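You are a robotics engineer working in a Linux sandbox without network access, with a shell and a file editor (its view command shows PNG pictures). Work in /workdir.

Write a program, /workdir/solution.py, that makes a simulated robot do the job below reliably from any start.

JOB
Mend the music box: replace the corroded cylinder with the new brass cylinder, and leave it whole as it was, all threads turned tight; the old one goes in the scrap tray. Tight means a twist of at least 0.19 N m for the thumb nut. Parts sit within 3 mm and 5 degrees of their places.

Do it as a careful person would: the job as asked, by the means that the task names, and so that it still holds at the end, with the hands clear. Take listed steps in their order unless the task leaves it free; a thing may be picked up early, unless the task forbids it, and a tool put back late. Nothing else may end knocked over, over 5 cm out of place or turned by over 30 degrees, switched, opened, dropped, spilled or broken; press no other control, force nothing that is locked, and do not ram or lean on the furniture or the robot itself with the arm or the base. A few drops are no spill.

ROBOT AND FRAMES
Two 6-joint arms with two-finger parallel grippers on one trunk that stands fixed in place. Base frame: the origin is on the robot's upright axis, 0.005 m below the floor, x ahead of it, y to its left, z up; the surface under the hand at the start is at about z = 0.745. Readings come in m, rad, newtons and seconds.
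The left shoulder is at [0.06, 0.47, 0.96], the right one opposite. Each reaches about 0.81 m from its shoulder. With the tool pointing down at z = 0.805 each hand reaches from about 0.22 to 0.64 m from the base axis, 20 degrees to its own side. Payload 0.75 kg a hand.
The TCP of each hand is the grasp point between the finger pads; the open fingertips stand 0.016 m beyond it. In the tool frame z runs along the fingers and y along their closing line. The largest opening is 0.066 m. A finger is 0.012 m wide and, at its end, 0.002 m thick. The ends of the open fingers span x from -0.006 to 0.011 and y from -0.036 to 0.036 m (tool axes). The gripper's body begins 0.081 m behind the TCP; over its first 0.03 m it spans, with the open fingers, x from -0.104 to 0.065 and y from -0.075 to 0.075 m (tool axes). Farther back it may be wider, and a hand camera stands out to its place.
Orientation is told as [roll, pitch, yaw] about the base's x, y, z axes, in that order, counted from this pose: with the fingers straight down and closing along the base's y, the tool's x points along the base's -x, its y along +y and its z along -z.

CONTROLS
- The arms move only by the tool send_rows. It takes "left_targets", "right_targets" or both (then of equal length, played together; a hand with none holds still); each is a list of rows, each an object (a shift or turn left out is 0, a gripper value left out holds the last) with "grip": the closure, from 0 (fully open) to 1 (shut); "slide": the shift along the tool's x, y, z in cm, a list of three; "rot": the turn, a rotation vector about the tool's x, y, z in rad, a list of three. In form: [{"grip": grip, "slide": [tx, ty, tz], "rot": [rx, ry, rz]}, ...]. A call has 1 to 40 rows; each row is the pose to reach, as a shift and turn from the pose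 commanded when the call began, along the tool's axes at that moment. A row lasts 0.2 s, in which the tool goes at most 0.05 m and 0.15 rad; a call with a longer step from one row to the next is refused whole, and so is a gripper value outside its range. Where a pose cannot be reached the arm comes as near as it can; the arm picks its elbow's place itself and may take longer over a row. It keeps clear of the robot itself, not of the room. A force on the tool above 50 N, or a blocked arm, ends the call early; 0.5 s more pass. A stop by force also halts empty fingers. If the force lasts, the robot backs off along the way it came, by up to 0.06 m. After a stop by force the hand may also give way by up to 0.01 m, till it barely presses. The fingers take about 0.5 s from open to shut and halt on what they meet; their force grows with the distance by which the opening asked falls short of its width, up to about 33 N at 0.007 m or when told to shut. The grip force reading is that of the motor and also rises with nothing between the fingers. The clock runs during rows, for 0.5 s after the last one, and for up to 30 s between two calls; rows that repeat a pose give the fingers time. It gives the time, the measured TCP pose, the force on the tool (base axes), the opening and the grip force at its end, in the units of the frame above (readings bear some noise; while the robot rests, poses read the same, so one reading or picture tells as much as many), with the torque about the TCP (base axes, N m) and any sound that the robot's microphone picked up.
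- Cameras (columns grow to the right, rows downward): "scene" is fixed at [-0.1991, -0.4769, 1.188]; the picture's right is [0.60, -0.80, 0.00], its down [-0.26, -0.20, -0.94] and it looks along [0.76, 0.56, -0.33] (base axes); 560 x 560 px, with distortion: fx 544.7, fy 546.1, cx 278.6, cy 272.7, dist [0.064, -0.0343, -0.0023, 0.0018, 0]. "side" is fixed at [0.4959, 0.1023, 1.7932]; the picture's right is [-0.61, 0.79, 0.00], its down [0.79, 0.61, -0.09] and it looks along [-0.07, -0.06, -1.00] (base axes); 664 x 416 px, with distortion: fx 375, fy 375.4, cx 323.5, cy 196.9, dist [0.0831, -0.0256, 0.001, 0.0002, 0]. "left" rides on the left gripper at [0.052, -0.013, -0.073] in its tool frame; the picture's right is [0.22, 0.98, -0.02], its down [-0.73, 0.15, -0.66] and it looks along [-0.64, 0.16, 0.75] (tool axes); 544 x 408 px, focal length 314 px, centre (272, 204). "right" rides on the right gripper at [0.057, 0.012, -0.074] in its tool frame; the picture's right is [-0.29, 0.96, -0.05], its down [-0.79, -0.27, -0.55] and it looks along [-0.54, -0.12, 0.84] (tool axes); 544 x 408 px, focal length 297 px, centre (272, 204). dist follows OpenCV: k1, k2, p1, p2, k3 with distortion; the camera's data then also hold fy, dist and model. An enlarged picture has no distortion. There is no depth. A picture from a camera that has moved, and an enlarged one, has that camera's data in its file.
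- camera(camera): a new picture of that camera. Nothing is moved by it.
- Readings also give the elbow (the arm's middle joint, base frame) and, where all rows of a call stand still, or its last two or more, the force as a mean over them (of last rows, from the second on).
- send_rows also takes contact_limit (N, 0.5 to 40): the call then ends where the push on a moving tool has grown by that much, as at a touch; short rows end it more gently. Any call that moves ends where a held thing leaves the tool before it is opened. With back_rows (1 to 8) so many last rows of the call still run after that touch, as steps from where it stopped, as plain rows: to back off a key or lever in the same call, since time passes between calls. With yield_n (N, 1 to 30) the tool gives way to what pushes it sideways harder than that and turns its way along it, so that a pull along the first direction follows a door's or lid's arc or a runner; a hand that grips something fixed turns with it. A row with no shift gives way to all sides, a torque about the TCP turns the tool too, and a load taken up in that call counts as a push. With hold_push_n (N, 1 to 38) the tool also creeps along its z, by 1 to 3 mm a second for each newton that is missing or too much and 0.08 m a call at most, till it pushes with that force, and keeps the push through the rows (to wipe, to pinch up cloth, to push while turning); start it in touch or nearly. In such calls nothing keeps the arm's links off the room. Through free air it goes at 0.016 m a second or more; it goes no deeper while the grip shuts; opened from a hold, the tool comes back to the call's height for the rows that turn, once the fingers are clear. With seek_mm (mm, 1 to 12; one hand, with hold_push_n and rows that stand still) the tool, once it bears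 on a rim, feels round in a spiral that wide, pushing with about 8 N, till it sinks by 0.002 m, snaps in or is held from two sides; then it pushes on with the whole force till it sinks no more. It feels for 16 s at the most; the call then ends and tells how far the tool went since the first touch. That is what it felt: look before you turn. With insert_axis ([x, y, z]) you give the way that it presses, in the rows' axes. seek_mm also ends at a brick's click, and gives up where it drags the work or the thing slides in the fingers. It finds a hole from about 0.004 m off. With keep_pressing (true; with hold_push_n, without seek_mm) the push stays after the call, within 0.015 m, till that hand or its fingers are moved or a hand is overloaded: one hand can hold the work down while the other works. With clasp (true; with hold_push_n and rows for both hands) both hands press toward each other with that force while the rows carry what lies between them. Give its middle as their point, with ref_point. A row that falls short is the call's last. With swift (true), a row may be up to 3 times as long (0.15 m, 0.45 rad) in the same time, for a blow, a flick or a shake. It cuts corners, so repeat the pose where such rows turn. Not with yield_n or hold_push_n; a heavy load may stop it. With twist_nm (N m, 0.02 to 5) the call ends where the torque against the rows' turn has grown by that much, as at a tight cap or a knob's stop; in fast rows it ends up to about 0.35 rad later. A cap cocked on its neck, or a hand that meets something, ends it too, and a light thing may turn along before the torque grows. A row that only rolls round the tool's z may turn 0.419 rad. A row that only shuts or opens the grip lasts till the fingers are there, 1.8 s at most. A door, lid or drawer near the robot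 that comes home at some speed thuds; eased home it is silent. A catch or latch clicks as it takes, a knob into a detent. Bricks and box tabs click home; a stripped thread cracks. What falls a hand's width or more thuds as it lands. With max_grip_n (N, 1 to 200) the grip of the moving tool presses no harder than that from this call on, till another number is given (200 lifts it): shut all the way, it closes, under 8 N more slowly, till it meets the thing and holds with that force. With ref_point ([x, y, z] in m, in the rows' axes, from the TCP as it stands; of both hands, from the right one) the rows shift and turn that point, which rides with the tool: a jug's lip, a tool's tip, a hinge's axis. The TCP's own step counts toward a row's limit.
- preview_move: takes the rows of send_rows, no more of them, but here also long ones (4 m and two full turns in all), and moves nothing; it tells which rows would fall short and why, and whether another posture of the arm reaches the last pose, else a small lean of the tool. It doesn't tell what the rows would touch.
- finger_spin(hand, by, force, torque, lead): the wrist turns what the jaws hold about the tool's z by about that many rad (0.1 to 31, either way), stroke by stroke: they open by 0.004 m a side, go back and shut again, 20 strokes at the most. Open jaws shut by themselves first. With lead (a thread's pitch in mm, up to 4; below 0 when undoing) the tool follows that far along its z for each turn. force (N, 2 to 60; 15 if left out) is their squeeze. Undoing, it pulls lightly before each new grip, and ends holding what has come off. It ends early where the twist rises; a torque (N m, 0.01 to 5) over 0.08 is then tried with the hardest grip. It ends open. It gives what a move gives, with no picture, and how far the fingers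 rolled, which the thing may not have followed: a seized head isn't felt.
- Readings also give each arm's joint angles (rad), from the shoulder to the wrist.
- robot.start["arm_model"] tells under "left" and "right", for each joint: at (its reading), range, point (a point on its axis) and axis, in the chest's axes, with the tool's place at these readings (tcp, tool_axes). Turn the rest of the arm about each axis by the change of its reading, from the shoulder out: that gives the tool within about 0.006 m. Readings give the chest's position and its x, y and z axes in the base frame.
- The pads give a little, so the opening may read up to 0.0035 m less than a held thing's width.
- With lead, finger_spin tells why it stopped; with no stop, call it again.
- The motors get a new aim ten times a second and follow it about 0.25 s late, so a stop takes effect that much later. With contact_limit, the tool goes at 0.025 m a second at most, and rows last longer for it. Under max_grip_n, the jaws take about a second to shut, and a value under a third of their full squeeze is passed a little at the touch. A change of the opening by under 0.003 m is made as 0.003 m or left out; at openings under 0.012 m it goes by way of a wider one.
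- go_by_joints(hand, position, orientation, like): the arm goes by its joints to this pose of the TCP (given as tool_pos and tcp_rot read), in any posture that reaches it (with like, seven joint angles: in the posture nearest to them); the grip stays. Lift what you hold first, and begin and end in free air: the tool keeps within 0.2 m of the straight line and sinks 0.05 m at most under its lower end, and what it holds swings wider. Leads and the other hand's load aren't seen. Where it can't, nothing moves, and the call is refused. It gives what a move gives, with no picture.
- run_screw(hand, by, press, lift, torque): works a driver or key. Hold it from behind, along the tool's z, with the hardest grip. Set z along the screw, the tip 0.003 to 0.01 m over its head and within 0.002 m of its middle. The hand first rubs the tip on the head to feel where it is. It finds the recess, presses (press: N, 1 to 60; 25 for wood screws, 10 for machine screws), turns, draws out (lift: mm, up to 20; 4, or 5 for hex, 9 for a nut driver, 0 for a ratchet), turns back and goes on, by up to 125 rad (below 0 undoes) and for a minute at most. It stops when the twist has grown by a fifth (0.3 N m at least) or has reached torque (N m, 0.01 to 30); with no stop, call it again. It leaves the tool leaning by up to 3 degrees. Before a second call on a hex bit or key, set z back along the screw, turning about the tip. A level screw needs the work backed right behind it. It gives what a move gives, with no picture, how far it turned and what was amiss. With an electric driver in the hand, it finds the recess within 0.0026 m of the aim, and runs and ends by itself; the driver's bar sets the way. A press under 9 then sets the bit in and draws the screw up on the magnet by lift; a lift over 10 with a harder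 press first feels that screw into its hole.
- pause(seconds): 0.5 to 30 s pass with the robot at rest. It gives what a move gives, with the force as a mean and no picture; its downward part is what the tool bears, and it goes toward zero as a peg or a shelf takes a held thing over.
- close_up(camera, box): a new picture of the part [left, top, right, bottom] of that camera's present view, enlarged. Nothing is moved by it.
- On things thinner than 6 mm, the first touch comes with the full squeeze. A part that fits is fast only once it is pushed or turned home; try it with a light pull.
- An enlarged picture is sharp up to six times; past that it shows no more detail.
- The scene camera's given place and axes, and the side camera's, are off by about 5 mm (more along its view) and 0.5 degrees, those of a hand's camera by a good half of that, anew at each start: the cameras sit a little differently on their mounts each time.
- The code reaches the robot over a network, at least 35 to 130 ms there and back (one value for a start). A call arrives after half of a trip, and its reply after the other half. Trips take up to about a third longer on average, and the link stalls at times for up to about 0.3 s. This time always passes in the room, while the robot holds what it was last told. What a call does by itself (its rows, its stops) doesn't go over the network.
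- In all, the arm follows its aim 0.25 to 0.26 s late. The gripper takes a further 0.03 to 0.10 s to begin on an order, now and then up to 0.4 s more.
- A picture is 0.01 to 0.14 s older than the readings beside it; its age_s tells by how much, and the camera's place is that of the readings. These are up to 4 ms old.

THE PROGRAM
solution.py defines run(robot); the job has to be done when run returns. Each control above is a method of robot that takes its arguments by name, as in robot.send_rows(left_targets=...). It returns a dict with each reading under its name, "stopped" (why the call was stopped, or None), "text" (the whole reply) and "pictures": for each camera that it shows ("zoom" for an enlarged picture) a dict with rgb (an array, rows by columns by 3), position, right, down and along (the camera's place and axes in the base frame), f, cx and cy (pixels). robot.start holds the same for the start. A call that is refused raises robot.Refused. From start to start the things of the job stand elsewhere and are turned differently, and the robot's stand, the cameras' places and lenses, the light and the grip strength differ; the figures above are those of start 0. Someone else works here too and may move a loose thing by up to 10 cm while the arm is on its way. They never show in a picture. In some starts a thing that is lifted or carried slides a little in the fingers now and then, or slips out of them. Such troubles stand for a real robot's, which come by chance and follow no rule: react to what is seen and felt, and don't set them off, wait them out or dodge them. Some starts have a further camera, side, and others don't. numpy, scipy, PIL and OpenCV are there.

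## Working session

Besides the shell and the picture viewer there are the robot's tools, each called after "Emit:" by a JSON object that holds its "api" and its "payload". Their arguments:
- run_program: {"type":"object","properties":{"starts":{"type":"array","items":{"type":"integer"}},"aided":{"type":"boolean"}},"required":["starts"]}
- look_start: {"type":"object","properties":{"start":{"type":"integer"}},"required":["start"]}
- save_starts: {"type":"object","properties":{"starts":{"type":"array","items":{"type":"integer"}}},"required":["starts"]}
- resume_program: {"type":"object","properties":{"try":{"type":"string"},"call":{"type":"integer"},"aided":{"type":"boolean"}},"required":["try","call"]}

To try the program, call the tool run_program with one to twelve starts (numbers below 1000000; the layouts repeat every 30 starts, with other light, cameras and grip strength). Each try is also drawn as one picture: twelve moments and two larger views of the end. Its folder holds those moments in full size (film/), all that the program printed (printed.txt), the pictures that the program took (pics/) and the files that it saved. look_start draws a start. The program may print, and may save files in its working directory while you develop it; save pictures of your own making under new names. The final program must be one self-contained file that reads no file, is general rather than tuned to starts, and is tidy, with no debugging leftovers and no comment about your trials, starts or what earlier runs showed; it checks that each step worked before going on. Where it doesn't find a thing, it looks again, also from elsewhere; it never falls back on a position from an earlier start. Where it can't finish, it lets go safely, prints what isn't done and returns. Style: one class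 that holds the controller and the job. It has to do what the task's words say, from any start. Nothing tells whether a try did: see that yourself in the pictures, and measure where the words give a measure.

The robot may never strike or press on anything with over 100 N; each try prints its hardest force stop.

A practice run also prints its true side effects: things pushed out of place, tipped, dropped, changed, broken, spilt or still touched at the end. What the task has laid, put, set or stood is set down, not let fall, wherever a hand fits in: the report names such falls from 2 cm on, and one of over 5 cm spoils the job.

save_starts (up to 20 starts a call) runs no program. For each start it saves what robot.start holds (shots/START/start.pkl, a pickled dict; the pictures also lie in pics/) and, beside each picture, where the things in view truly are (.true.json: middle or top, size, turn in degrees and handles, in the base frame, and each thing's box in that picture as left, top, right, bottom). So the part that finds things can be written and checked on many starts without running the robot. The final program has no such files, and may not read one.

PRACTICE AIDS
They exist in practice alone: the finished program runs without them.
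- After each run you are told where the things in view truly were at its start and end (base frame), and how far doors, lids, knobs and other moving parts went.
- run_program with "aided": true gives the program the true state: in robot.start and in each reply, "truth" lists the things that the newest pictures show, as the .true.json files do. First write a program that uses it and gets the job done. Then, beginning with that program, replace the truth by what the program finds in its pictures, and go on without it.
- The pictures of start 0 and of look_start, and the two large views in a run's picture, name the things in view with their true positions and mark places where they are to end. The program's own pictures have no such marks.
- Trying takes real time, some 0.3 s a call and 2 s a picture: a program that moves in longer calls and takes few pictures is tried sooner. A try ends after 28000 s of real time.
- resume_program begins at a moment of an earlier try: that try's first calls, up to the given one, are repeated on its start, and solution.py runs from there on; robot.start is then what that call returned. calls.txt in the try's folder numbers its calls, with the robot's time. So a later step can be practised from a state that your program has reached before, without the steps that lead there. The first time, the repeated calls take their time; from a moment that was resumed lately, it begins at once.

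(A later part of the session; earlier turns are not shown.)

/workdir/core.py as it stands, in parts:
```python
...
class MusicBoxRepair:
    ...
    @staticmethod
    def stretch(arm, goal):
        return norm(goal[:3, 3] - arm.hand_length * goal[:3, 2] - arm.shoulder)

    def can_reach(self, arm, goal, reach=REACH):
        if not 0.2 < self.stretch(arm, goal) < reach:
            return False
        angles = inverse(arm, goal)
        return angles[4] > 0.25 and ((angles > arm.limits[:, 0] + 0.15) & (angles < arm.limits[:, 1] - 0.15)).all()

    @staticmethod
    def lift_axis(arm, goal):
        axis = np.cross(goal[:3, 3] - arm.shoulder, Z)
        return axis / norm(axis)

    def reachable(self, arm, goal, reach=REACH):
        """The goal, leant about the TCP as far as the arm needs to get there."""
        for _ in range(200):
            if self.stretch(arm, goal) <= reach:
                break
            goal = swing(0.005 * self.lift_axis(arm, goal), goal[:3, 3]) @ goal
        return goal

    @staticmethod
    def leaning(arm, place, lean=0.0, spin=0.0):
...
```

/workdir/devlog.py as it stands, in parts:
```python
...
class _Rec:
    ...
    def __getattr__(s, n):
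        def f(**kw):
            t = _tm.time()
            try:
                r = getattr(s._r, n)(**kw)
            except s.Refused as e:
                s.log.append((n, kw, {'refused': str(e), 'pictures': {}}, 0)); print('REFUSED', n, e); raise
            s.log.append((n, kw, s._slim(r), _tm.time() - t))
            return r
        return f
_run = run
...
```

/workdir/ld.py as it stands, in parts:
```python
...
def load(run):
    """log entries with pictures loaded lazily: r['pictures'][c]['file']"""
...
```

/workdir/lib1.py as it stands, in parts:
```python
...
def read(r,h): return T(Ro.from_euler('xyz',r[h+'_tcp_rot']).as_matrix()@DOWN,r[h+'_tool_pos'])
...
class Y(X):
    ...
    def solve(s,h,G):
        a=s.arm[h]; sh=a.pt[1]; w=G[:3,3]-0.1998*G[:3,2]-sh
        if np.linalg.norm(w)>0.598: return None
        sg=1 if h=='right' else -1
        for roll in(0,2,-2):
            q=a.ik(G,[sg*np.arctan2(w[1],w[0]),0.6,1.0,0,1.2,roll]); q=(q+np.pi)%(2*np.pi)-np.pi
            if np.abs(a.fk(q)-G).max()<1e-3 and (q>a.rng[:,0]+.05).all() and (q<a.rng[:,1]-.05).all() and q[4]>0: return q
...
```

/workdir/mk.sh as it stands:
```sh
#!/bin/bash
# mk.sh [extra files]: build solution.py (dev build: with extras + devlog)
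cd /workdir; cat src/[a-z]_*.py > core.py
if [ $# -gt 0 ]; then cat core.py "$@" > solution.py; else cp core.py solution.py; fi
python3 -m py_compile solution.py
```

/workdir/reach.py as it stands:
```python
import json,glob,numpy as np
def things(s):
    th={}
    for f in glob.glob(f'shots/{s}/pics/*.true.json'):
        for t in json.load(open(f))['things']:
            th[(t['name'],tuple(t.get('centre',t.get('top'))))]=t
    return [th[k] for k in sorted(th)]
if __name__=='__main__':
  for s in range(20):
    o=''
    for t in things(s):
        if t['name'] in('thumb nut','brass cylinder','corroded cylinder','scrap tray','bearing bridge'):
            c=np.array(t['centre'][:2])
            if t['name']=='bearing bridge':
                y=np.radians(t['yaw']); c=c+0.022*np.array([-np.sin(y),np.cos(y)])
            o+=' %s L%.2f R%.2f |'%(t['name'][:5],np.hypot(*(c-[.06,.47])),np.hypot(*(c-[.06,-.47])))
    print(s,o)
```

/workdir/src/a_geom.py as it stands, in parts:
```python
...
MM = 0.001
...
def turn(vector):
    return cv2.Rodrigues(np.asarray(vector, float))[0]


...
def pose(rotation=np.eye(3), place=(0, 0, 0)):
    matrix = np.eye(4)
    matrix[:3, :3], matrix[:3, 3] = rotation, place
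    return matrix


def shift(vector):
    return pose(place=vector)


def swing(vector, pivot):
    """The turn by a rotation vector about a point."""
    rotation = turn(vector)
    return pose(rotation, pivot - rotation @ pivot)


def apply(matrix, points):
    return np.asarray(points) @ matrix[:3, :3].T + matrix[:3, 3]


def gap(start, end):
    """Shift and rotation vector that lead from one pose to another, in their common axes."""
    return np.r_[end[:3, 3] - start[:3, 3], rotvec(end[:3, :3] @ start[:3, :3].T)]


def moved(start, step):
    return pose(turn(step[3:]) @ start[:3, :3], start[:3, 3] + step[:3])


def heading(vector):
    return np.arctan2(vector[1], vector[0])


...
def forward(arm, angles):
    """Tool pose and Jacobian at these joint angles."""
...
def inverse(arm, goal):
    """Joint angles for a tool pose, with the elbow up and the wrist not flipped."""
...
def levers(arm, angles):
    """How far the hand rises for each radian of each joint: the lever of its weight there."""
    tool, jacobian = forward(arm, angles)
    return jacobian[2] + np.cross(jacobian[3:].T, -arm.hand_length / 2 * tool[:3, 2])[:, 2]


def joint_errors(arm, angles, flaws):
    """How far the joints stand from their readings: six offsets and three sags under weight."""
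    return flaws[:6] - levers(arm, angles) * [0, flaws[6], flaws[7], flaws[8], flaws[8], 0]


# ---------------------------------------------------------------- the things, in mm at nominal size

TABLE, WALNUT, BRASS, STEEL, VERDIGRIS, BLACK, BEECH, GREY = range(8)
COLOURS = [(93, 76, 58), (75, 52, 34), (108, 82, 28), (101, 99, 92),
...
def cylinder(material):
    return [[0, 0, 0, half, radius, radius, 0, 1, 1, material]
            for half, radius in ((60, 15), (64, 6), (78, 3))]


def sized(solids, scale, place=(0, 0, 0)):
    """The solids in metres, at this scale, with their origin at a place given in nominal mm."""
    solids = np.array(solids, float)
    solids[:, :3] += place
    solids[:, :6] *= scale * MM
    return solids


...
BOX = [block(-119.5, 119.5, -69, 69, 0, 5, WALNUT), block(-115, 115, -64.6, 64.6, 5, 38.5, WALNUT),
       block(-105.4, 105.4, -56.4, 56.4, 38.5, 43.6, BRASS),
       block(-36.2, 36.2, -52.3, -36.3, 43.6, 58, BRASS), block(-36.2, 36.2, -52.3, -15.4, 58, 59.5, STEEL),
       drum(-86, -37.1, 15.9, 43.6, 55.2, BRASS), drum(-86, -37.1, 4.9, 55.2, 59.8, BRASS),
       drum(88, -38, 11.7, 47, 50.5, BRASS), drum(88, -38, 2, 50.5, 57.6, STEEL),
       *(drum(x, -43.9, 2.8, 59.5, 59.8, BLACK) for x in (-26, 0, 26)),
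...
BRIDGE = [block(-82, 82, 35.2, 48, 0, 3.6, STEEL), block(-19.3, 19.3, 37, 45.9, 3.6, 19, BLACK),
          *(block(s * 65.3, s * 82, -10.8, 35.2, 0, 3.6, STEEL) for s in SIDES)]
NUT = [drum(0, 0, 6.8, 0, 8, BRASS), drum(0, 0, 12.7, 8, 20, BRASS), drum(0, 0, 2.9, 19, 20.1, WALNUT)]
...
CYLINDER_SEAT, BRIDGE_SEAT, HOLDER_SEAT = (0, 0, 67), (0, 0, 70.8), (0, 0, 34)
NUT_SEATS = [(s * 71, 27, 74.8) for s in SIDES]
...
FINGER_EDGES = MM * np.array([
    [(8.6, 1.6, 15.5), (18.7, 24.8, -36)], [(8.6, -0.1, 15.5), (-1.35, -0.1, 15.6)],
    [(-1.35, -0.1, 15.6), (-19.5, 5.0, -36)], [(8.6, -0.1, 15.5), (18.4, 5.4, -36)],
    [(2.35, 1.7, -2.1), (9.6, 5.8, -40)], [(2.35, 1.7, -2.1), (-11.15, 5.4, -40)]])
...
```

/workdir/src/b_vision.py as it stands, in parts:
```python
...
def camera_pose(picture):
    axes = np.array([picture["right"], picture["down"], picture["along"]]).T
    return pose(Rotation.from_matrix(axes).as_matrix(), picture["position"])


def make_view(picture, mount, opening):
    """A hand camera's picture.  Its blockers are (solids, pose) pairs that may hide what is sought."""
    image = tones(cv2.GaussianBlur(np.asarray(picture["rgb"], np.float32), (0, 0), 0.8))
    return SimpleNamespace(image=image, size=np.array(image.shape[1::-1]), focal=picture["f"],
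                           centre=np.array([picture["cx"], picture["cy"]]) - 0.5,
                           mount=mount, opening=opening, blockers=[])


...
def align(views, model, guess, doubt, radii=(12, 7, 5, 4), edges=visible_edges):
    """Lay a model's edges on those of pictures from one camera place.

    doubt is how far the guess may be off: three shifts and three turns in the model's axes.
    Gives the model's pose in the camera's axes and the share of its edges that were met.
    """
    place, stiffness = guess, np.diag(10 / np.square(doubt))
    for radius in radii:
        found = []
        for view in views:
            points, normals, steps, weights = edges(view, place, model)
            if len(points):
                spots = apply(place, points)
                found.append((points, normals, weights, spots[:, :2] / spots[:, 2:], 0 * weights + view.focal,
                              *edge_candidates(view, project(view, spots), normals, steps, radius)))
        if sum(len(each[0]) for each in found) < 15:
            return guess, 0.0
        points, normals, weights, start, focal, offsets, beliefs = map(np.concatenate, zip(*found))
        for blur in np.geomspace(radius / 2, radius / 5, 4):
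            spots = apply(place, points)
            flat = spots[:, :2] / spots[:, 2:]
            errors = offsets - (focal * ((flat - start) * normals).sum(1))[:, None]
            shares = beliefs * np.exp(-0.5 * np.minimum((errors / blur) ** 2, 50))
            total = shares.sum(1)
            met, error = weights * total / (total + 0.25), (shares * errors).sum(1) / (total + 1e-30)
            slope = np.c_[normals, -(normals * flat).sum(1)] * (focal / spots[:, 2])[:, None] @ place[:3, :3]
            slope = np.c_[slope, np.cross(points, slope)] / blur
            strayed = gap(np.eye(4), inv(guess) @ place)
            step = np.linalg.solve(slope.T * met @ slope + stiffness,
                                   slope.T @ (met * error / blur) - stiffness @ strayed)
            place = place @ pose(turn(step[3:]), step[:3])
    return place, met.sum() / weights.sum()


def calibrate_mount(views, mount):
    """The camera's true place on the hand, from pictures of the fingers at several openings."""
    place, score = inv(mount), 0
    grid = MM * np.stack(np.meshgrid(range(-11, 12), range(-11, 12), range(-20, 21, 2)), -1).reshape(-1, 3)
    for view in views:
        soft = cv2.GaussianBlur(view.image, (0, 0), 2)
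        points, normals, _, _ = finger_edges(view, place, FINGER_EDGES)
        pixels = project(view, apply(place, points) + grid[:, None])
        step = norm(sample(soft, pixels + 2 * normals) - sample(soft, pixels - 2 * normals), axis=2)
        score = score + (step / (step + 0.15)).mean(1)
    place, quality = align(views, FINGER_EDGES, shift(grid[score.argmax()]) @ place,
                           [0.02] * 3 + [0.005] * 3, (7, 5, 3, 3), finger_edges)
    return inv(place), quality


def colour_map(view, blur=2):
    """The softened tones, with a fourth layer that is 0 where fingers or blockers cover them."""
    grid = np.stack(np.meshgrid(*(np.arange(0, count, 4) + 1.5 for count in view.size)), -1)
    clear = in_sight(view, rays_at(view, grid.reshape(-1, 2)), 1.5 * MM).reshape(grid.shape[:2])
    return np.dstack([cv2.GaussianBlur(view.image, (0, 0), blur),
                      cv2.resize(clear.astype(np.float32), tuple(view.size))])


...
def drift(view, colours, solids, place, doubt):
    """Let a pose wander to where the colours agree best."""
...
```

```bash
cd /workdir && python3 - <<'E'
import re
p='src/b_vision.py';s=open(p).read()
s=s.replace('''    Gives the model's pose in the camera's axes and the share of its edges that were met.
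    """''','''    Gives the model's pose in the camera's axes, the share and amount of its edges that were
    met, and how firmly they pin the six freedoms.
    """''')
s=s.replace('''            return guess, 0.0
''','''            return SimpleNamespace(place=guess, share=0.0, amount=0.0, firmness=0 * stiffness)
''')
s=s.replace('''            strayed = gap(np.eye(4), inv(guess) @ place)
            step = np.linalg.solve(slope.T * met @ slope + stiffness,
                                   slope.T @ (met * error / blur) - stiffness @ strayed)
''','''            strayed, firmness = gap(np.eye(4), inv(guess) @ place), slope.T * met @ slope
            step = np.linalg.solve(firmness + stiffness, slope.T @ (met * error / blur) - stiffness @ strayed)
''')
s=s.replace('''    return place, met.sum() / weights.sum()
''','''    return SimpleNamespace(place=place, share=met.sum() / weights.sum(), amount=met.sum(), firmness=firmness / 10)
''')
s=s.replace('''    place, quality = align(views, FINGER_EDGES, shift(grid[score.argmax()]) @ place,
                           [0.02] * 3 + [0.005] * 3, (7, 5, 3, 3), finger_edges)
    return inv(place), quality
''','''    match = align(views, FINGER_EDGES, shift(grid[score.argmax()]) @ place,
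                  [0.02] * 3 + [0.005] * 3, (7, 5, 3, 3), finger_edges)
    return inv(match.place), match.share
''')
open(p,'w').write(s)
E
cat > src/c_ctrl.py <<'E'


# ---------------------------------------------------------------- the robot at work

FULL_OPENING = 0.066
REACH = 0.585                      # shoulder to wrist, with the elbow still a little bent
FULL_STRETCH = 0.602
POINTING_DOWN = np.diag([-1.0, 1, -1])
JOINTS = [0, 1, 3, 4, 5, 6]        # the third reading belongs to no joint
SAG = np.array([0, 0.04, 0.02, 0.1, 0.1, 0])
POSE_PLAY = np.array([0.3 * MM] * 3 + [0.004, 0.004, 0.002])
JOINT_EASE = np.array([0.008, 0.008, 0.008, 0.03, 0.03, 0.03])

# The estimate: for each arm nine flaws and the tool's play, then the box's x, y, z, yaw and scale.
ARM_DOUBT = [0.012, 0.02, 0.03, 0.03, 0.04, 0.03, 0.03, 0.05, 0.05] + [0.6 * MM] * 3
BOX_STATE, SCALE = slice(24, 28), 28


class Trouble(Exception):
    """A step did not work."""


class MusicBoxRepair:
    def __init__(self, robot):
        self.robot = robot
        self.readings = robot.start
        self.left, self.right = self.arms = [self.make_arm("left", 1, 0), self.make_arm("right", -1, 12)]
        self.estimate = np.r_[np.zeros(28), 1.0]
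        self.covariance = np.diag(np.square(ARM_DOUBT * 2 + [0.1, 0.1, 0.02, 1, 0.05]))
        self.old = self.make_part("corroded cylinder", cylinder(VERDIGRIS), CYLINDER_SEAT)
        self.new = self.make_part("brass cylinder", cylinder(BRASS), CYLINDER_SEAT, seated=False)
        self.bridge = self.make_part("bridge", BRIDGE, BRIDGE_SEAT)
        self.nuts = [self.make_part("thumb nut", NUT, seat) for seat in NUT_SEATS]
        self.parts = [self.old, self.new, self.bridge, *self.nuts]

    def make_arm(self, name, side, first):
        start = self.robot.start
        model = start["arm_model"][name]
        chest = pose(np.array(start["chest axes"]).T, start["chest position"])
        points, axes = apply(chest, model["point"])[JOINTS], np.array(model["axis"])[JOINTS] @ chest[:3, :3].T
        tool = chest @ pose(Rotation.from_matrix(np.array(model["tool_axes"]).T).as_matrix(), model["tcp"])
        arm = SimpleNamespace(name=name, side=side, points=points, axes=axes / norm(axes, axis=1)[:, None],
                              zero=np.array(model["at"])[JOINTS], limits=np.array(model["range"])[JOINTS],
                              tool=tool, shoulder=points[1], hand_length=norm(tool[:3, 3] - points[4]),
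                              flaws=slice(first, first + 9), play=slice(first + 9, first + 12), load=None)
        arm.command = self.read_pose(arm)
        arm.mount = inv(arm.command) @ camera_pose(start["pictures"][name])
        return arm

    @staticmethod
    def make_part(name, model, seat, seated=True):
        """A part's pose counts from the tool that holds it, else from its seat, else from the base."""
        return SimpleNamespace(name=name, model=model, seat=seat, seated=seated, pose=np.eye(4))

    # ------------------------------------------------------------ what is known

    @property
    def scale(self):
        return self.estimate[SCALE]

    @property
    def table(self):
        return self.estimate[BOX_STATE][2]

    def box_pose(self, estimate=None):
        *place, yaw = (self.estimate if estimate is None else estimate)[BOX_STATE]
        return pose(turn(Z * yaw), place)

    def seat_pose(self, part):
        return self.box_pose() @ shift(np.array(part.seat) * self.scale * MM)

    def frame(self, part):
        for arm in self.arms:
            if arm.load is part:
                return self.tool_pose(arm)
        return self.seat_pose(part) if part.seated else np.eye(4)

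    def where(self, part):
        return self.frame(part) @ part.pose

    def box_solids(self, without=None):
        return np.concatenate([sized(BOX, self.scale)] + [
            sized(part.model, self.scale, part.seat + Z * part.pose[2, 3] / self.scale / MM)
            for part in self.parts if part.seated and part is not without])

    def reading(self, arm, name):
        return np.array(self.readings[f"{arm.name}_{name}"])

    def angles(self, arm):
        return self.reading(arm, "joint angles")[JOINTS]

    def opening(self, arm):
        return float(self.reading(arm, "gripper_width"))

    def read_pose(self, arm):
        rotation = Rotation.from_euler("xyz", self.reading(arm, "tcp_rot")).as_matrix()
        return pose(rotation @ POINTING_DOWN, self.reading(arm, "tool_pos"))

    def tool_pose(self, arm, estimate=None):
        """Where the tool truly is."""
        estimate, angles = self.estimate if estimate is None else estimate, self.angles(arm)
        bent = forward(arm, angles + joint_errors(arm, angles, estimate[arm.flaws]))[0]
        return shift(estimate[arm.play]) @ bent @ inv(forward(arm, angles)[0]) @ self.read_pose(arm)

    def height(self, arm):
        return self.tool_pose(arm)[2, 3]

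    def motor_angles(self, arm, goal):
        """What the joints read when the tool truly is at the goal."""
        angles = inverse(arm, shift(-self.estimate[arm.play]) @ reachable(arm, goal, FULL_STRETCH - 4 * MM))
        return angles - joint_errors(arm, angles, self.estimate[arm.flaws])

    # ------------------------------------------------------------ moving

    def send(self, arm, commands, opening=None, **options):
        """Play commanded poses, one a row.  Tells whether they ran to their end."""
        for first in range(0, len(commands), 20):
            rows = []
            for command in commands[first:first + 20]:
                step = gap(np.eye(4), inv(arm.command) @ command)
                rows.append({"slide": (100 * step[:3]).tolist(), "rot": step[3:].tolist()})
                if opening is not None:
                    rows[-1]["grip"] = float(np.clip(1 - opening / FULL_OPENING, 0, 1))
            self.readings = self.robot.send_rows(**{f"{arm.name}_targets": rows}, **options)
            arm.command = command
            if self.readings["stopped"] or "out of reach" in self.readings["text"]:
                arm.command = self.read_pose(arm)
                print('STOP', self.readings["stopped"], [l for l in self.readings["text"].split('\n') if 'reach' in l])  # DBG
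                return False
        return True

    def go_by_joints(self, arm, command):
        like = np.insert(inverse(arm, command), 2, 0)
        self.readings = self.robot.go_by_joints(
            hand=arm.name, position=command[:3, 3].tolist(), like=like.tolist(),
            orientation=Rotation.from_matrix(command[:3, :3] @ POINTING_DOWN).as_euler("xyz").tolist())
        arm.command = command

    def park(self, arm):
        self.go_by_joints(arm, pose(POINTING_DOWN, arm.shoulder + [0.27, 0.05 * arm.side, 0.1]))

    def glide(self, arm, command, rows=3, **options):
        """Command a short straight move."""
        step = gap(arm.command, command)
        count = int(max(rows, np.ceil(norm(step[:3]) / 0.02), np.ceil(norm(step[3:]) / 0.14)))
        return self.send(arm, [moved(arm.command, step * (row + 1) / count) for row in range(count)], **options)

    @staticmethod
    def leads(arm, angles):
        """How far a joint's aim has to lead it against its weight, and against its friction."""
        weight = SAG * levers(arm, angles)
        return weight, 0.003 + 0.55 * abs(weight)

    def follow(self, arm, path, press=0.0, **options):
        """Go through true poses, one a row, with the aims leading as the joints need."""
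        commands, before, way = [], self.angles(arm), 0
        for goal in path:
            angles = self.motor_angles(arm, goal)
            weight, friction = self.leads(arm, angles)
            before, way = angles, np.clip(way + (angles - before) / 0.002, -1, 1)
            command = shift(-Z * press) @ forward(arm, angles + weight + way * friction)[0]
            commands.append(reachable(arm, command, FULL_STRETCH))
        return self.send(arm, commands, **options)

    def travel(self, arm, goal, pace=0.03, **options):
        """Go to a true pose on a straight line, turning the way that the joints allow."""
        here, count = self.tool_pose(arm), 3
        start, end = inverse(arm, here), inverse(arm, reachable(arm, goal, FULL_STRETCH))
        while True:
            shares = np.linspace(0, 1, count + 1)
            path = [reachable(arm, pose(forward(arm, start + share * (end - start))[0][:3, :3],
                                        (1 - share) * here[:3, 3] + share * goal[:3, 3]), FULL_STRETCH)
                    for share in shares - np.sin(2 * np.pi * shares) / 10]
            steps = np.array([gap(a, b) for a, b in zip(path, path[1:])])
            haste = max(norm(steps[:, :3], axis=1).max() / pace, norm(steps[:, 3:], axis=1).max() / 0.12)
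            if haste <= 1:
                return self.follow(arm, path[1:], **options)
            count = int(np.ceil(count * haste))

    def roll(self, arm, angle, pace=0.4, **options):
        """Turn the hand about its own axis, anticlockwise as seen from the wrist."""
        count = int(np.ceil(abs(angle) / pace))
        for rows in np.array_split(np.arange(count), np.ceil(abs(angle) / 2.5)):
            steps = [pose(turn(-Z * angle * (row + 1) / count)) for row in range(len(rows))]
            if not self.send(arm, [arm.command @ step for step in steps], **options):
                return False
        return True

    def grip(self, arm, opening, **options):
        self.send(arm, [arm.command], opening, **options)
        return self.opening(arm)

    def nudge(self, arm, error, rows=2):
        """Take out a small error of the tool's pose, mostly with the wrist, which sticks least.

        Each joint's aim keeps the lead that it has built up against friction while the joint
        is to go on that way, and drops it otherwise, so that the arm does not creep afterwards.
        """
        angles = self.angles(arm)
        slope = forward(arm, angles)[1] / POSE_PLAY[:, None]
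        lack = np.linalg.solve(slope.T @ slope + np.diag(JOINT_EASE ** -2), slope.T @ (error / POSE_PLAY))
        weight, friction = self.leads(arm, angles)
        lead, way = inverse(arm, arm.command) - angles - weight, np.sign(lack)
        lead = np.where(abs(lack) > 0.0012, lack + way * np.clip(way * lead, 0.6 * friction, friction + 0.025),
                        np.clip(lead, -0.4 * friction, 0.4 * friction))
        self.glide(arm, reachable(arm, forward(arm, angles + weight + lead)[0], FULL_STRETCH), rows)

    def relax(self, arm):
        self.nudge(arm, np.zeros(6), rows=1)

    def settle(self, arm, goal, tolerance=0.7 * MM):
        """Close in on a nearby goal."""
        for n in range(12):
            error = gap(self.tool_pose(arm), goal)
            if n == 0: first = error.copy()  # DBG
            error[2:] *= abs(error[2:]) > [1.2 * MM, 0.012, 0.012, 0.007]
            if norm(error[:2]) < tolerance and not error[2:].any():
                break
            self.nudge(arm, 0.8 * error)
        self.relax(arm)
        print('   settle', n, F(first), '->', F(gap(self.tool_pose(arm), goal)))  # DBG

    def lower(self, arm, goal, stride=2 * MM):
        """Feel the way down to a goal.  Tells whether something bore the hand up before."""
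        held = -4 * MM
        for _ in range(60):
            error = gap(self.tool_pose(arm), goal)
            if error[2] > -0.7 * MM:
                return False
            before, asked = self.height(arm), min(stride, max(-error[2], 1.5 * MM))
            self.nudge(arm, np.r_[0.7 * error[:2], -asked, 0.4 * error[3:]])
            sunk = before - self.height(arm)
            held = held + asked - sunk if sunk < 0.6 * asked else 0
            print('      lower', F(gap(self.tool_pose(arm), goal)), 'held %.1f' % (held / MM), self.reading(arm, 'contact_force'))  # DBG
            if held > 3.5 * MM:
                break
        return True

    # ------------------------------------------------------------ looking

    def look(self, arm):
        return make_view(self.robot.camera(camera=arm.name)["pictures"][arm.name], arm.mount, self.opening(arm))

    def to_camera(self, arm, estimate=None):
        return inv(self.tool_pose(arm, estimate) @ arm.mount)

    def calibrate_camera(self, arm):
        views = []
        for opening in (0.018, 0.04, FULL_OPENING):
            self.grip(arm, opening)
            views.append(self.look(arm))
        arm.mount, quality = calibrate_mount(views, arm.mount)
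        print('mount', arm.name, arm.mount[:3, 3], quality)  # DBG

    def forget(self, states, doubt):
        self.covariance[states, :] = self.covariance[:, states] = 0
        self.covariance[states, states] = np.diag(np.square(doubt))

    def box_was_touched(self):
        self.covariance[BOX_STATE, BOX_STATE] += np.diag(np.square([3 * MM, 3 * MM, 0, 0.04]))

    def learn(self, arm, match):
        """Kalman update from a sight of the box."""
        def surprise(estimate):
            seen = pose(match.place[:3, :3], match.place[:3, 3] * estimate[SCALE] / self.scale)
            return gap(np.eye(4), inv(self.to_camera(arm, estimate) @ self.box_pose(estimate)) @ seen)

        self.estimate[arm.play] = 0
        self.forget(arm.play, ARM_DOUBT[9:])
        error = surprise(self.estimate)
        slope = np.array([error - surprise(self.estimate + nudge) for nudge in 1e-5 * np.eye(29)]).T / 1e-5
        wobble = 0.005 * np.c_[np.cross(inv(arm.mount @ match.place)[:3, 3], np.eye(3)), np.eye(3)]
        spread = (slope @ self.covariance @ slope.T + wobble.T @ wobble + inv(match.firmness + np.eye(6)))
        gain = self.covariance @ slope.T @ inv(spread)
        self.estimate = self.estimate + gain @ error
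        self.covariance = self.covariance - gain @ spread @ gain.T
        print('   learn', arm.name, 'q %.2f n %d' % (match.share, match.amount), F(error), 'chi %.1f' % np.sqrt(error @ inv(spread) @ error), self.estimate[24:].round(4))  # DBG

    def see_box(self, arm, view, wide=False):
        solids, guess = self.box_solids(), self.to_camera(arm) @ self.box_pose()
        view.blockers = [(sized(arm.load.model, self.scale), inv(arm.mount) @ arm.load.pose)] if arm.load else []
        match = align([view], solids, guess, [0.02] * 3 + [0.02, 0.02, 0.1])
        if wide or match.share < 0.45:
            guess, _ = drift(view, colour_map(view), solids, guess, [0.015] * 3 + [0.06] * 3)
            match = max(match, align([view], solids, guess, [0.02] * 3 + [0.1] * 3), key=lambda each: each.share)
        if match.share > 0.35 and match.amount > 25:
            self.learn(arm, match)
            return True
        print('   BOX LOST q %.2f n %d' % (match.share, match.amount))  # DBG
        return False

    def see_part(self, arm, view, part, doubt):
        frame = self.to_camera(arm) @ self.frame(part)
        view.blockers = []
        match = align([view], sized(part.model, self.scale), frame @ part.pose, doubt)
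        print('   part', part.name, 'q %.2f n %d' % (match.share, match.amount), F(gap(self.where(part), inv(self.to_camera(arm)) @ match.place)), 'seat', F(gap(self.seat_pose(part), inv(self.to_camera(arm)) @ match.place)))  # DBG
        if match.share > 0.35:
            part.pose = inv(frame) @ match.place
        return match.share > 0.35
E
python3 - <<'E'
p='/workdir/src/a_geom.py';s=open(p).read()
s=s.replace('''

# ---------------------------------------------------------------- the things''','''

def stretch(arm, goal):
    return norm(goal[:3, 3] - arm.hand_length * goal[:3, 2] - arm.shoulder)


def reachable(arm, goal, reach):
    """The goal, leant about the TCP as far as the arm needs to get there."""
    axis = np.cross(goal[:3, 3] - arm.shoulder, Z)
    for _ in range(20):
        excess = stretch(arm, goal) - reach
        if excess < 1e-5:
            break
        goal = swing(min(excess / arm.hand_length, 0.1) * axis / norm(axis), goal[:3, 3]) @ goal
    return goal


def leaning(arm, place, lean=0.0, spin=0.0):
    """The tool at a place, leaning away from its shoulder, then spun about the vertical."""
    return pose(turn(Z * (heading(place - arm.shoulder) + spin)) @ turn(-Y * lean) @ POINTING_DOWN, place)


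# ---------------------------------------------------------------- the things''')
open(p,'w').write(s)
p='/workdir/devlog.py';s=open(p).read()
s=s.replace('''            return r
        return f''','''            if n == 'camera' and r.get('truth'):
                print('   T', ' '.join('%s(%d,%d,%d y%d t%d)' % (t['name'][:5], *np.round(np.array(t['centre']) * 1e3), t['yaw'], t['tilt']) for t in r['truth'] if t['name'][:5] in _WATCH and 'centre' in t))
            extra = [l for l in r['text'].split('\\n') if l and not l.startswith(('t:', 'left_', 'right_', 'chest', 'left joints', 'right joints'))]
            if extra and n not in ('camera', 'close_up'): print('   TEXT', len(s.log) - 1, extra)
            return r
        return f
_WATCH = ['music', 'thumb', 'beari', 'corro', 'brass']
np.set_printoptions(precision=4, suppress=True, linewidth=200)
def F(e):
    return '[%.1f %.1f %.1f|%.1f %.1f %.1f]' % (*e[:3] * 1e3, *np.degrees(e[3:]))''')
open(p,'w').write(s)
E
cat > e6.py <<'E'

def run(robot):
    _WATCH[:]=['music','thumb']
    j=MusicBoxRepair(robot)
    b=[t for t in robot.start['truth'] if t['name']=='music box'][0]
    j.estimate[BOX_STATE]=[*b['centre'][:2],b['foot_top_z'][0],np.radians(b['yaw'])];print(j.estimate[24:],b['size'][0]/.24)
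    D=lambda a,n:norm((j.seat_pose(n)[:3,3]-a.shoulder)[:2])
    nut=max(j.nuts,key=lambda n:min(D(a,n) for a in j.arms));a=min(j.arms,key=lambda a:D(a,nut))
    j.park(j.left);j.park(j.right)
    p=j.seat_pose(nut)[:3,3];c=j.box_pose()[:3,3]+Z*.07;u=(c-a.shoulder)*[1,1,0];u/=norm(u)
    j.travel(a,leaning(a,c-u*.05+Z*.17,.2));j.calibrate_camera(a);j.see_box(a,j.look(a),True)
    for d,l,s in((.03,.3,-.6),(.03,.3,.7)):
        j.travel(a,leaning(a,c-u*d+Z*.1,l,s));j.see_box(a,j.look(a),True)
    def goal(l,s): return leaning(a,j.seat_pose(nut)[:3,3]+Z*(nut.pose[2,3]+.0185*j.scale),l,s)@shift(-Z*.009)
    opts=[(max([0]+[s for s in np.arange(.1,1.3,.05) if stretch(a,goal(l,s))<REACH]),l) for l in np.arange(.05,.61,.05)]
    S,lean=(2.4,0) if stretch(a,goal(0,0))<REACH else max(opts,key=lambda o:o[0]-.6*o[1])
    print('!',a.name,'D %.3f S %.2f lean %.2f'%(D(a,nut),S,lean))
    def see():
        j.box_was_touched();v=j.look(a)
        if not j.see_box(a,v): raise Trouble('lost')
        j.see_part(a,v,nut,[.0003,.0003,.005]+[.001]*3);nut.pose=shift(Z*nut.pose[2,3])
    def lag(): return (inverse(a,a.command)-j.angles(a))*1e3
    def st(): return 'tq %s f %s w %.1f gf %.0f lag %s'%(j.reading(a,'wrist_torque'),j.reading(a,'contact_force'),j.opening(a)/MM,j.reading(a,'gripper_force'),lag().round())
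    def stroke(s0,s1,pace,press=0,dz=0):
        if lean==0: j.roll(a,s1-s0,pace*3)
        else:
            n=int(np.ceil(abs(s1-s0)/pace));j.follow(a,[shift(Z*dz)@goal(lean,s) for s in np.linspace(s0,s1,n+1)[1:]],press)
    j.travel(a,shift(Z*.04)@goal(lean,-S),opening=.044);see()
    j.travel(a,shift(Z*.004)@goal(lean,-S),.008);see()
    N=int(np.ceil(5.6*np.pi/S));B0=j.box_pose()
    for i in range(N):
        j.settle(a,goal(lean,-S));j.grip(a,0,max_grip_n=200 if i==0 else 8)
        stroke(-S,S,.08,.001);print('stroke',i,st(),F(gap(j.tool_pose(a),goal(lean,S))))
        j.relax(a);j.grip(a,.04);stroke(S,-S,.12,dz=.003);see()
    print('! off',nut.pose[2,3].round(4),F(gap(B0,j.box_pose())),j.readings['t'])
    l0=min(l for l in np.arange(0,.61,.02) if stretch(a,goal(l,0))<REACH-.01 or l>=lean-.01)
    j.travel(a,shift(Z*.003)@goal(l0,0));see();j.settle(a,goal(l0,0));j.grip(a,0,max_grip_n=200)
    nut.pose=inv(j.tool_pose(a))@j.where(nut);a.load=nut;nut.seated=False;G=j.tool_pose(a)
    for h in(.004,.01,.016,.03): j.travel(a,shift(Z*h)@G,.003);print('rise',F(gap(j.tool_pose(a),shift(Z*h)@G)),st());j.look(a)
    g=lambda h:shift(j.seat_pose(nut)[:3,3]+Z*h-j.where(nut)[:3,3])@pose(G[:3,:3],j.where(nut)[:3,3]-G[:3,:3]@nut.pose[:3,3])
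    for h in(.024,.019):
        j.settle(a,g(h),.4*MM);j.box_was_touched();v=j.look(a);j.see_box(a,v);j.see_part(a,v,nut,[.003]*3+[.05]*3)
    j.lower(a,g(-.002));h=gap(j.seat_pose(nut),j.where(nut));print('! on',F(h));j.relax(a)
    if h[2]>.009: return
    a.load=None;nut.seated=True;nut.pose=shift(Z*h[2]);B0=j.box_pose()
    stroke(0,-S,.08,.001)
    for i in range(N+3):
        j.relax(a);j.grip(a,.04);stroke(-S,S,.12,dz=.003);see()
        j.settle(a,goal(lean,S));j.grip(a,0,max_grip_n=5)
        stroke(S,-S,.08,.001);print('down',i,st(),F(gap(j.tool_pose(a),goal(lean,-S))))
        if abs(lag()[5])>12 and nut.pose[2,3]<.0015:break
    print('! down',i,N,nut.pose[2,3].round(4),F(gap(B0,j.box_pose())),j.readings['t'])
    j.relax(a);j.grip(a,.04);stroke(-S,.4,.12,dz=.003);see();j.settle(a,goal(lean,.4));j.grip(a,0,max_grip_n=200);s=.4
    for k in range(60):
        if k==25:
            if lean==0:j.glide(a,shift(-Z*.008)@a.command)
            print('press')
        stroke(s,s-.015,.005,.008*(k>=25));s-=.015;print('  tighten',k,st())
        if k%5==4:j.look(a)
        if abs(j.reading(a,'wrist_torque')[2])>.9:break
    j.relax(a);j.grip(a,.04);j.look(a);j.travel(a,shift(Z*.06)@j.tool_pose(a));j.look(a)
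E
./mk.sh e6.py devlog.py; python3 reach.py | cut -c1-150 | awk '{print $1,$19,$20,$23,$24}' | tr '\n' ';'
```

```text
0 L0.56 R0.66 L0.68 R0.58;1 L0.76 R0.43 L0.66 R0.55;2 L0.67 R0.47 L0.56 R0.61;3 L0.66 R0.54 L0.56 R0.65;4 L0.88 R0.56 L0.82 R0.67;5 L0.77 R0.38 L0.77 R0.52;6 L0.53 R0.68 L0.65 R0.60;7 L0.64 R0.54 L0.56 R0.66;8 L0.54 R0.56 L0.67 R0.54;9 L0.80 R0.52 L0.68 R0.61;10 L0.65 R0.51 L0.79 R0.55;11 L0.54 R0.65 L0.68 R0.59;12 L0.48 R0.76 L0.61 R0.81;13 L0.57 R0.77 L0.67 R0.66;14 L0.67 R0.62 L0.79 R0.54;15 L0.74 R0.42 L0.61 R0.53;16 L0.56 R0.67 L0.68 R0.57;17 L0.63 R0.63 L0.76 R0.55;18 L0.44 R0.79 L0.55 R0.69;19 L0.42 R0.75 L0.56 R0.68;
```

Emit:
{"api": "run_program", "payload": {"starts": [1,3,9,13,17], "aided": true}}

```text
start 1: the program ran to its end; ended at 519 s after 409 calls; force stops 0; side effects: none; picture: runs/009_start1/film.png
truly, at the start (base frame, m): music box middle [0.39, -0.132, 0.777], turned -105.0 degrees; brass cylinder middle [0.33, -0.38, 0.766], turned -94.0 degrees; bearing bridge middle [0.408, -0.137, 0.815], turned -105.0 degrees; thumb nut middle [0.436, -0.068, 0.819], turned 46.0 degrees; thumb nut middle [0.397, -0.211, 0.819], turned -23.0 degrees; corroded cylinder middle [0.39, -0.132, 0.8], turned -105.0 degrees; scrap top [0.402, 0.121, 0.734], turned -107.0 degrees; scrap tray middle [0.402, 0.121, 0.744], turned -107.0 degrees; cylinder holder middle [0.33, -0.38, 0.751], turned -94.0 degrees; music box leaflet middle [0.674, -0.068, 0.863], turned -87.0 degrees
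truly, at the end (base frame, m): music box middle [0.36, -0.127, 0.777], turned -93.0 degrees; brass cylinder middle [0.33, -0.38, 0.766], turned -94.0 degrees; bearing bridge middle [0.38, -0.127, 0.815], turned -93.0 degrees; thumb nut middle [0.392, -0.054, 0.819], turned -118.0 degrees; thumb nut middle [0.385, -0.202, 0.819], turned -11.0 degrees; corroded cylinder middle [0.36, -0.127, 0.8], turned -92.0 degrees; scrap top [0.402, 0.121, 0.734], turned -107.0 degrees; scrap tray middle [0.402, 0.121, 0.744], turned -107.0 degrees; music box leaflet middle [0.674, -0.068, 0.863], turned -87.0 degrees; cylinder holder middle [0.33, -0.38, 0.751], turned -94.0 degrees
! right D 0.560 S 2.40 lean 0.00
! off 0.0043 [-6.1 -4.3 -0.7|0.0 0.0 1.5] 196.0
! on [1.0 -0.2 4.4|0.4 -1.0 -0.5]
! down 8 8 0.0014 [-8.9 5.7 -0.1|0.0 0.0 4.5] 432.3
real 585 s, cpu 8 s, calls 410

start 3: the program ran to its end; ended at 477 s after 378 calls; force stops 0; side effects: none; picture: runs/009_start3/film.png
truly, at the start (base frame, m): music box middle [0.412, -0.003, 0.777], turned -97.0 degrees; brass cylinder middle [0.4, -0.248, 0.767], turned 91.0 degrees; bearing bridge middle [0.429, -0.006, 0.81], turned -97.0 degrees; thumb nut middle [0.445, 0.059, 0.814], turned -97.0 degrees; thumb nut middle [0.429, -0.072, 0.815], turned -116.0 degrees; corroded cylinder middle [0.412, -0.003, 0.797], turned -97.0 degrees; scrap top [0.433, 0.304, 0.739], turned -81.0 degrees; cylinder holder middle [0.4, -0.248, 0.753], turned -89.0 degrees; scrap tray middle [0.433, 0.304, 0.749], turned -81.0 degrees
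truly, at the end (base frame, m): music box middle [0.404, 0.005, 0.777], turned -92.0 degrees; brass cylinder middle [0.4, -0.248, 0.767], turned 91.0 degrees; bearing bridge middle [0.422, 0.004, 0.81], turned -92.0 degrees; thumb nut middle [0.432, 0.07, 0.814], turned -128.0 degrees; thumb nut middle [0.428, -0.063, 0.815], turned -111.0 degrees; corroded cylinder middle [0.405, 0.004, 0.797], turned -92.0 degrees; scrap top [0.433, 0.304, 0.739], turned -81.0 degrees; scrap tray middle [0.433, 0.304, 0.749], turned -81.0 degrees; music box leaflet middle [0.754, 0.146, 0.867], turned -110.0 degrees; cylinder holder middle [0.4, -0.248, 0.753], turned -89.0 degrees; lantern crank middle [0.454, -0.706, 0.764], turned to -0.0 degrees (shut 0.0, open 360.0)
truly, parts that move: lantern crank turns from 0 (shut) to 360 (open) degrees: -0 at the start, -0 to -0 on the way, -0 at the end
! left D 0.562 S 2.40 lean 0.00
! off 0.0034 [-8.4 6.3 1.0|0.0 0.0 4.9] 195.3
! on [0.0 -0.1 3.5|-0.7 0.2 -0.3]
! down 7 8 0.0006 [-1.9 1.0 -2.8|0.0 0.0 0.5] 396.4
real 546 s, cpu 7 s, calls 379

start 9: the program ran to its end; ended at 474 s after 329 calls; force stops 0; side effects: the hand isn't clear of mb case; picture: runs/009_start9/film.png
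truly, at the start (base frame, m): music box middle [0.471, -0.122, 0.791], turned -90.0 degrees; brass cylinder middle [0.324, -0.228, 0.78], turned -95.0 degrees; bearing bridge middle [0.49, -0.122, 0.829], turned -90.0 degrees; thumb nut middle [0.499, -0.047, 0.833], turned -90.0 degrees; thumb nut middle [0.499, -0.196, 0.833], turned -90.0 degrees; corroded cylinder middle [0.471, -0.122, 0.814], turned -90.0 degrees; scrap top [0.392, 0.245, 0.748], turned -87.0 degrees; cylinder holder middle [0.324, -0.228, 0.764], turned -95.0 degrees; scrap tray middle [0.392, 0.245, 0.758], turned -87.0 degrees; music box leaflet middle [0.698, 0.06, 0.877], turned -95.0 degrees
truly, at the end (base frame, m): music box middle [0.47, -0.122, 0.791], turned -90.0 degrees; brass cylinder middle [0.324, -0.228, 0.78], turned -95.0 degrees; bearing bridge middle [0.489, -0.122, 0.829], turned -90.0 degrees; thumb nut middle [0.498, -0.047, 0.838], turned -105.0 degrees; thumb nut middle [0.498, -0.196, 0.833], turned -90.0 degrees; corroded cylinder middle [0.469, -0.122, 0.814], turned -90.0 degrees; scrap top [0.392, 0.245, 0.748], turned -87.0 degrees; music box leaflet middle [0.698, 0.06, 0.877], turned -95.0 degrees; cylinder holder middle [0.324, -0.228, 0.764], turned -95.0 degrees; scrap tray middle [0.392, 0.245, 0.758], turned -87.0 degrees
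truly, parts that move: lantern crank turns from 0 (shut) to 360 (open) degrees: -0 at the start, -0 to -0 on the way, -0 at the end
! right D 0.603 S 1.25 lean 0.45
! off 0.005 [0.4 -0.3 0.4|0.0 0.0 0.2] 418.3
! on [0.4 1.5 17.4|0.7 -0.5 -0.2]
real 492 s, cpu 7 s, calls 330

start 13: the program ran to its end; ended at 520 s after 373 calls; force stops 0; side effects: mb nut1 is still touched; picture: runs/009_start13/film.png
truly, at the start (base frame, m): music box middle [0.5, 0.067, 0.778], turned -90.0 degrees; brass cylinder middle [0.346, -0.158, 0.766], turned -94.0 degrees; bearing bridge middle [0.52, 0.067, 0.815], turned -90.0 degrees; thumb nut middle [0.528, 0.141, 0.821], turned 17.0 degrees; thumb nut middle [0.529, -0.007, 0.819], turned 20.0 degrees; corroded cylinder middle [0.5, 0.067, 0.801], turned -90.0 degrees; scrap top [0.347, 0.34, 0.735], turned -106.0 degrees; cylinder holder middle [0.346, -0.158, 0.751], turned -94.0 degrees; scrap tray middle [0.347, 0.34, 0.745], turned -106.0 degrees; music box leaflet middle [0.694, 0.071, 0.863], turned -94.0 degrees
truly, at the end (base frame, m): music box middle [0.5, 0.067, 0.778], turned -90.0 degrees; brass cylinder middle [0.346, -0.158, 0.766], turned -94.0 degrees; bearing bridge middle [0.52, 0.067, 0.815], turned -90.0 degrees; thumb nut middle [0.528, 0.142, 0.821], turned 17.0 degrees; thumb nut middle [0.529, -0.006, 0.832], turned -88.0 degrees; corroded cylinder middle [0.5, 0.067, 0.801], turned -90.0 degrees; scrap top [0.347, 0.34, 0.735], turned -106.0 degrees; music box leaflet middle [0.694, 0.071, 0.863], turned -94.0 degrees; cylinder holder middle [0.346, -0.158, 0.751], turned -94.0 degrees; scrap tray middle [0.347, 0.34, 0.745], turned -106.0 degrees
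truly, parts that move: lantern crank turns from 0 (shut) to 360 (open) degrees: -0 at the start, -0 to -0 on the way, -0 at the end
! right D 0.654 S 0.85 lean 0.60
! off 0.0057 [0.1 -0.4 0.4|0.0 0.0 0.3] 480.3
! on [1.2 0.6 12.1|0.2 -0.2 0.4]
real 535 s, cpu 8 s, calls 374

start 17: the program ran to its end; ended at 474 s after 325 calls; force stops 0; side effects: mb nut0 is still touched; picture: runs/009_start17/film.png
truly, at the start (base frame, m): music box middle [0.465, -0.079, 0.789], turned -78.0 degrees; brass cylinder middle [0.458, -0.349, 0.778], turned -77.0 degrees; bearing bridge middle [0.484, -0.075, 0.828], turned -78.0 degrees; thumb nut middle [0.477, 0.001, 0.832], turned -78.0 degrees; thumb nut middle [0.508, -0.148, 0.832], turned 0.0 degrees; corroded cylinder middle [0.465, -0.079, 0.813], turned -78.0 degrees; scrap top [0.462, 0.218, 0.745], turned -109.0 degrees; cylinder holder middle [0.458, -0.349, 0.762], turned -77.0 degrees; scrap tray middle [0.462, 0.218, 0.755], turned -109.0 degrees
truly, at the end (base frame, m): music box middle [0.464, -0.079, 0.789], turned -78.0 degrees; brass cylinder middle [0.458, -0.349, 0.778], turned -77.0 degrees; bearing bridge middle [0.484, -0.075, 0.828], turned -78.0 degrees; thumb nut middle [0.477, 0.001, 0.837], turned 154.0 degrees; thumb nut middle [0.508, -0.147, 0.832], turned 0.0 degrees; corroded cylinder middle [0.464, -0.079, 0.813], turned -78.0 degrees; scrap top [0.462, 0.218, 0.745], turned -109.0 degrees; scrap tray middle [0.462, 0.218, 0.755], turned -109.0 degrees; music box leaflet middle [0.797, 0.136, 0.874], turned -85.0 degrees; cylinder holder middle [0.458, -0.349, 0.762], turned -77.0 degrees
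, in send
    self.readings = self.robot.send_rows(**{f"{arm.name}_targets": rows}, **options)
                    ~~~~~~~~~~~~~~~~~~~~^^^^^^^^^^^^^^^^^^^^^^^^^^^^^^^^^^^^^^^^^^^^
  File "solution.py", line 816, in f
    r = getattr(s._r, n)(**kw)
           ~~~~~~~~~~~~^^
Refused: row 1 steps farther than a row can; nothing moved

! right D 0.624 S 1.05 lean 0.50
! off 0.0048 [1.4 0.5 1.1|0.0 0.0 -0.3] 419.6
! on [-0.3 0.1 4.6|0.3 -0.3 -0.2]
real 513 s, cpu 8 s, calls 326
```

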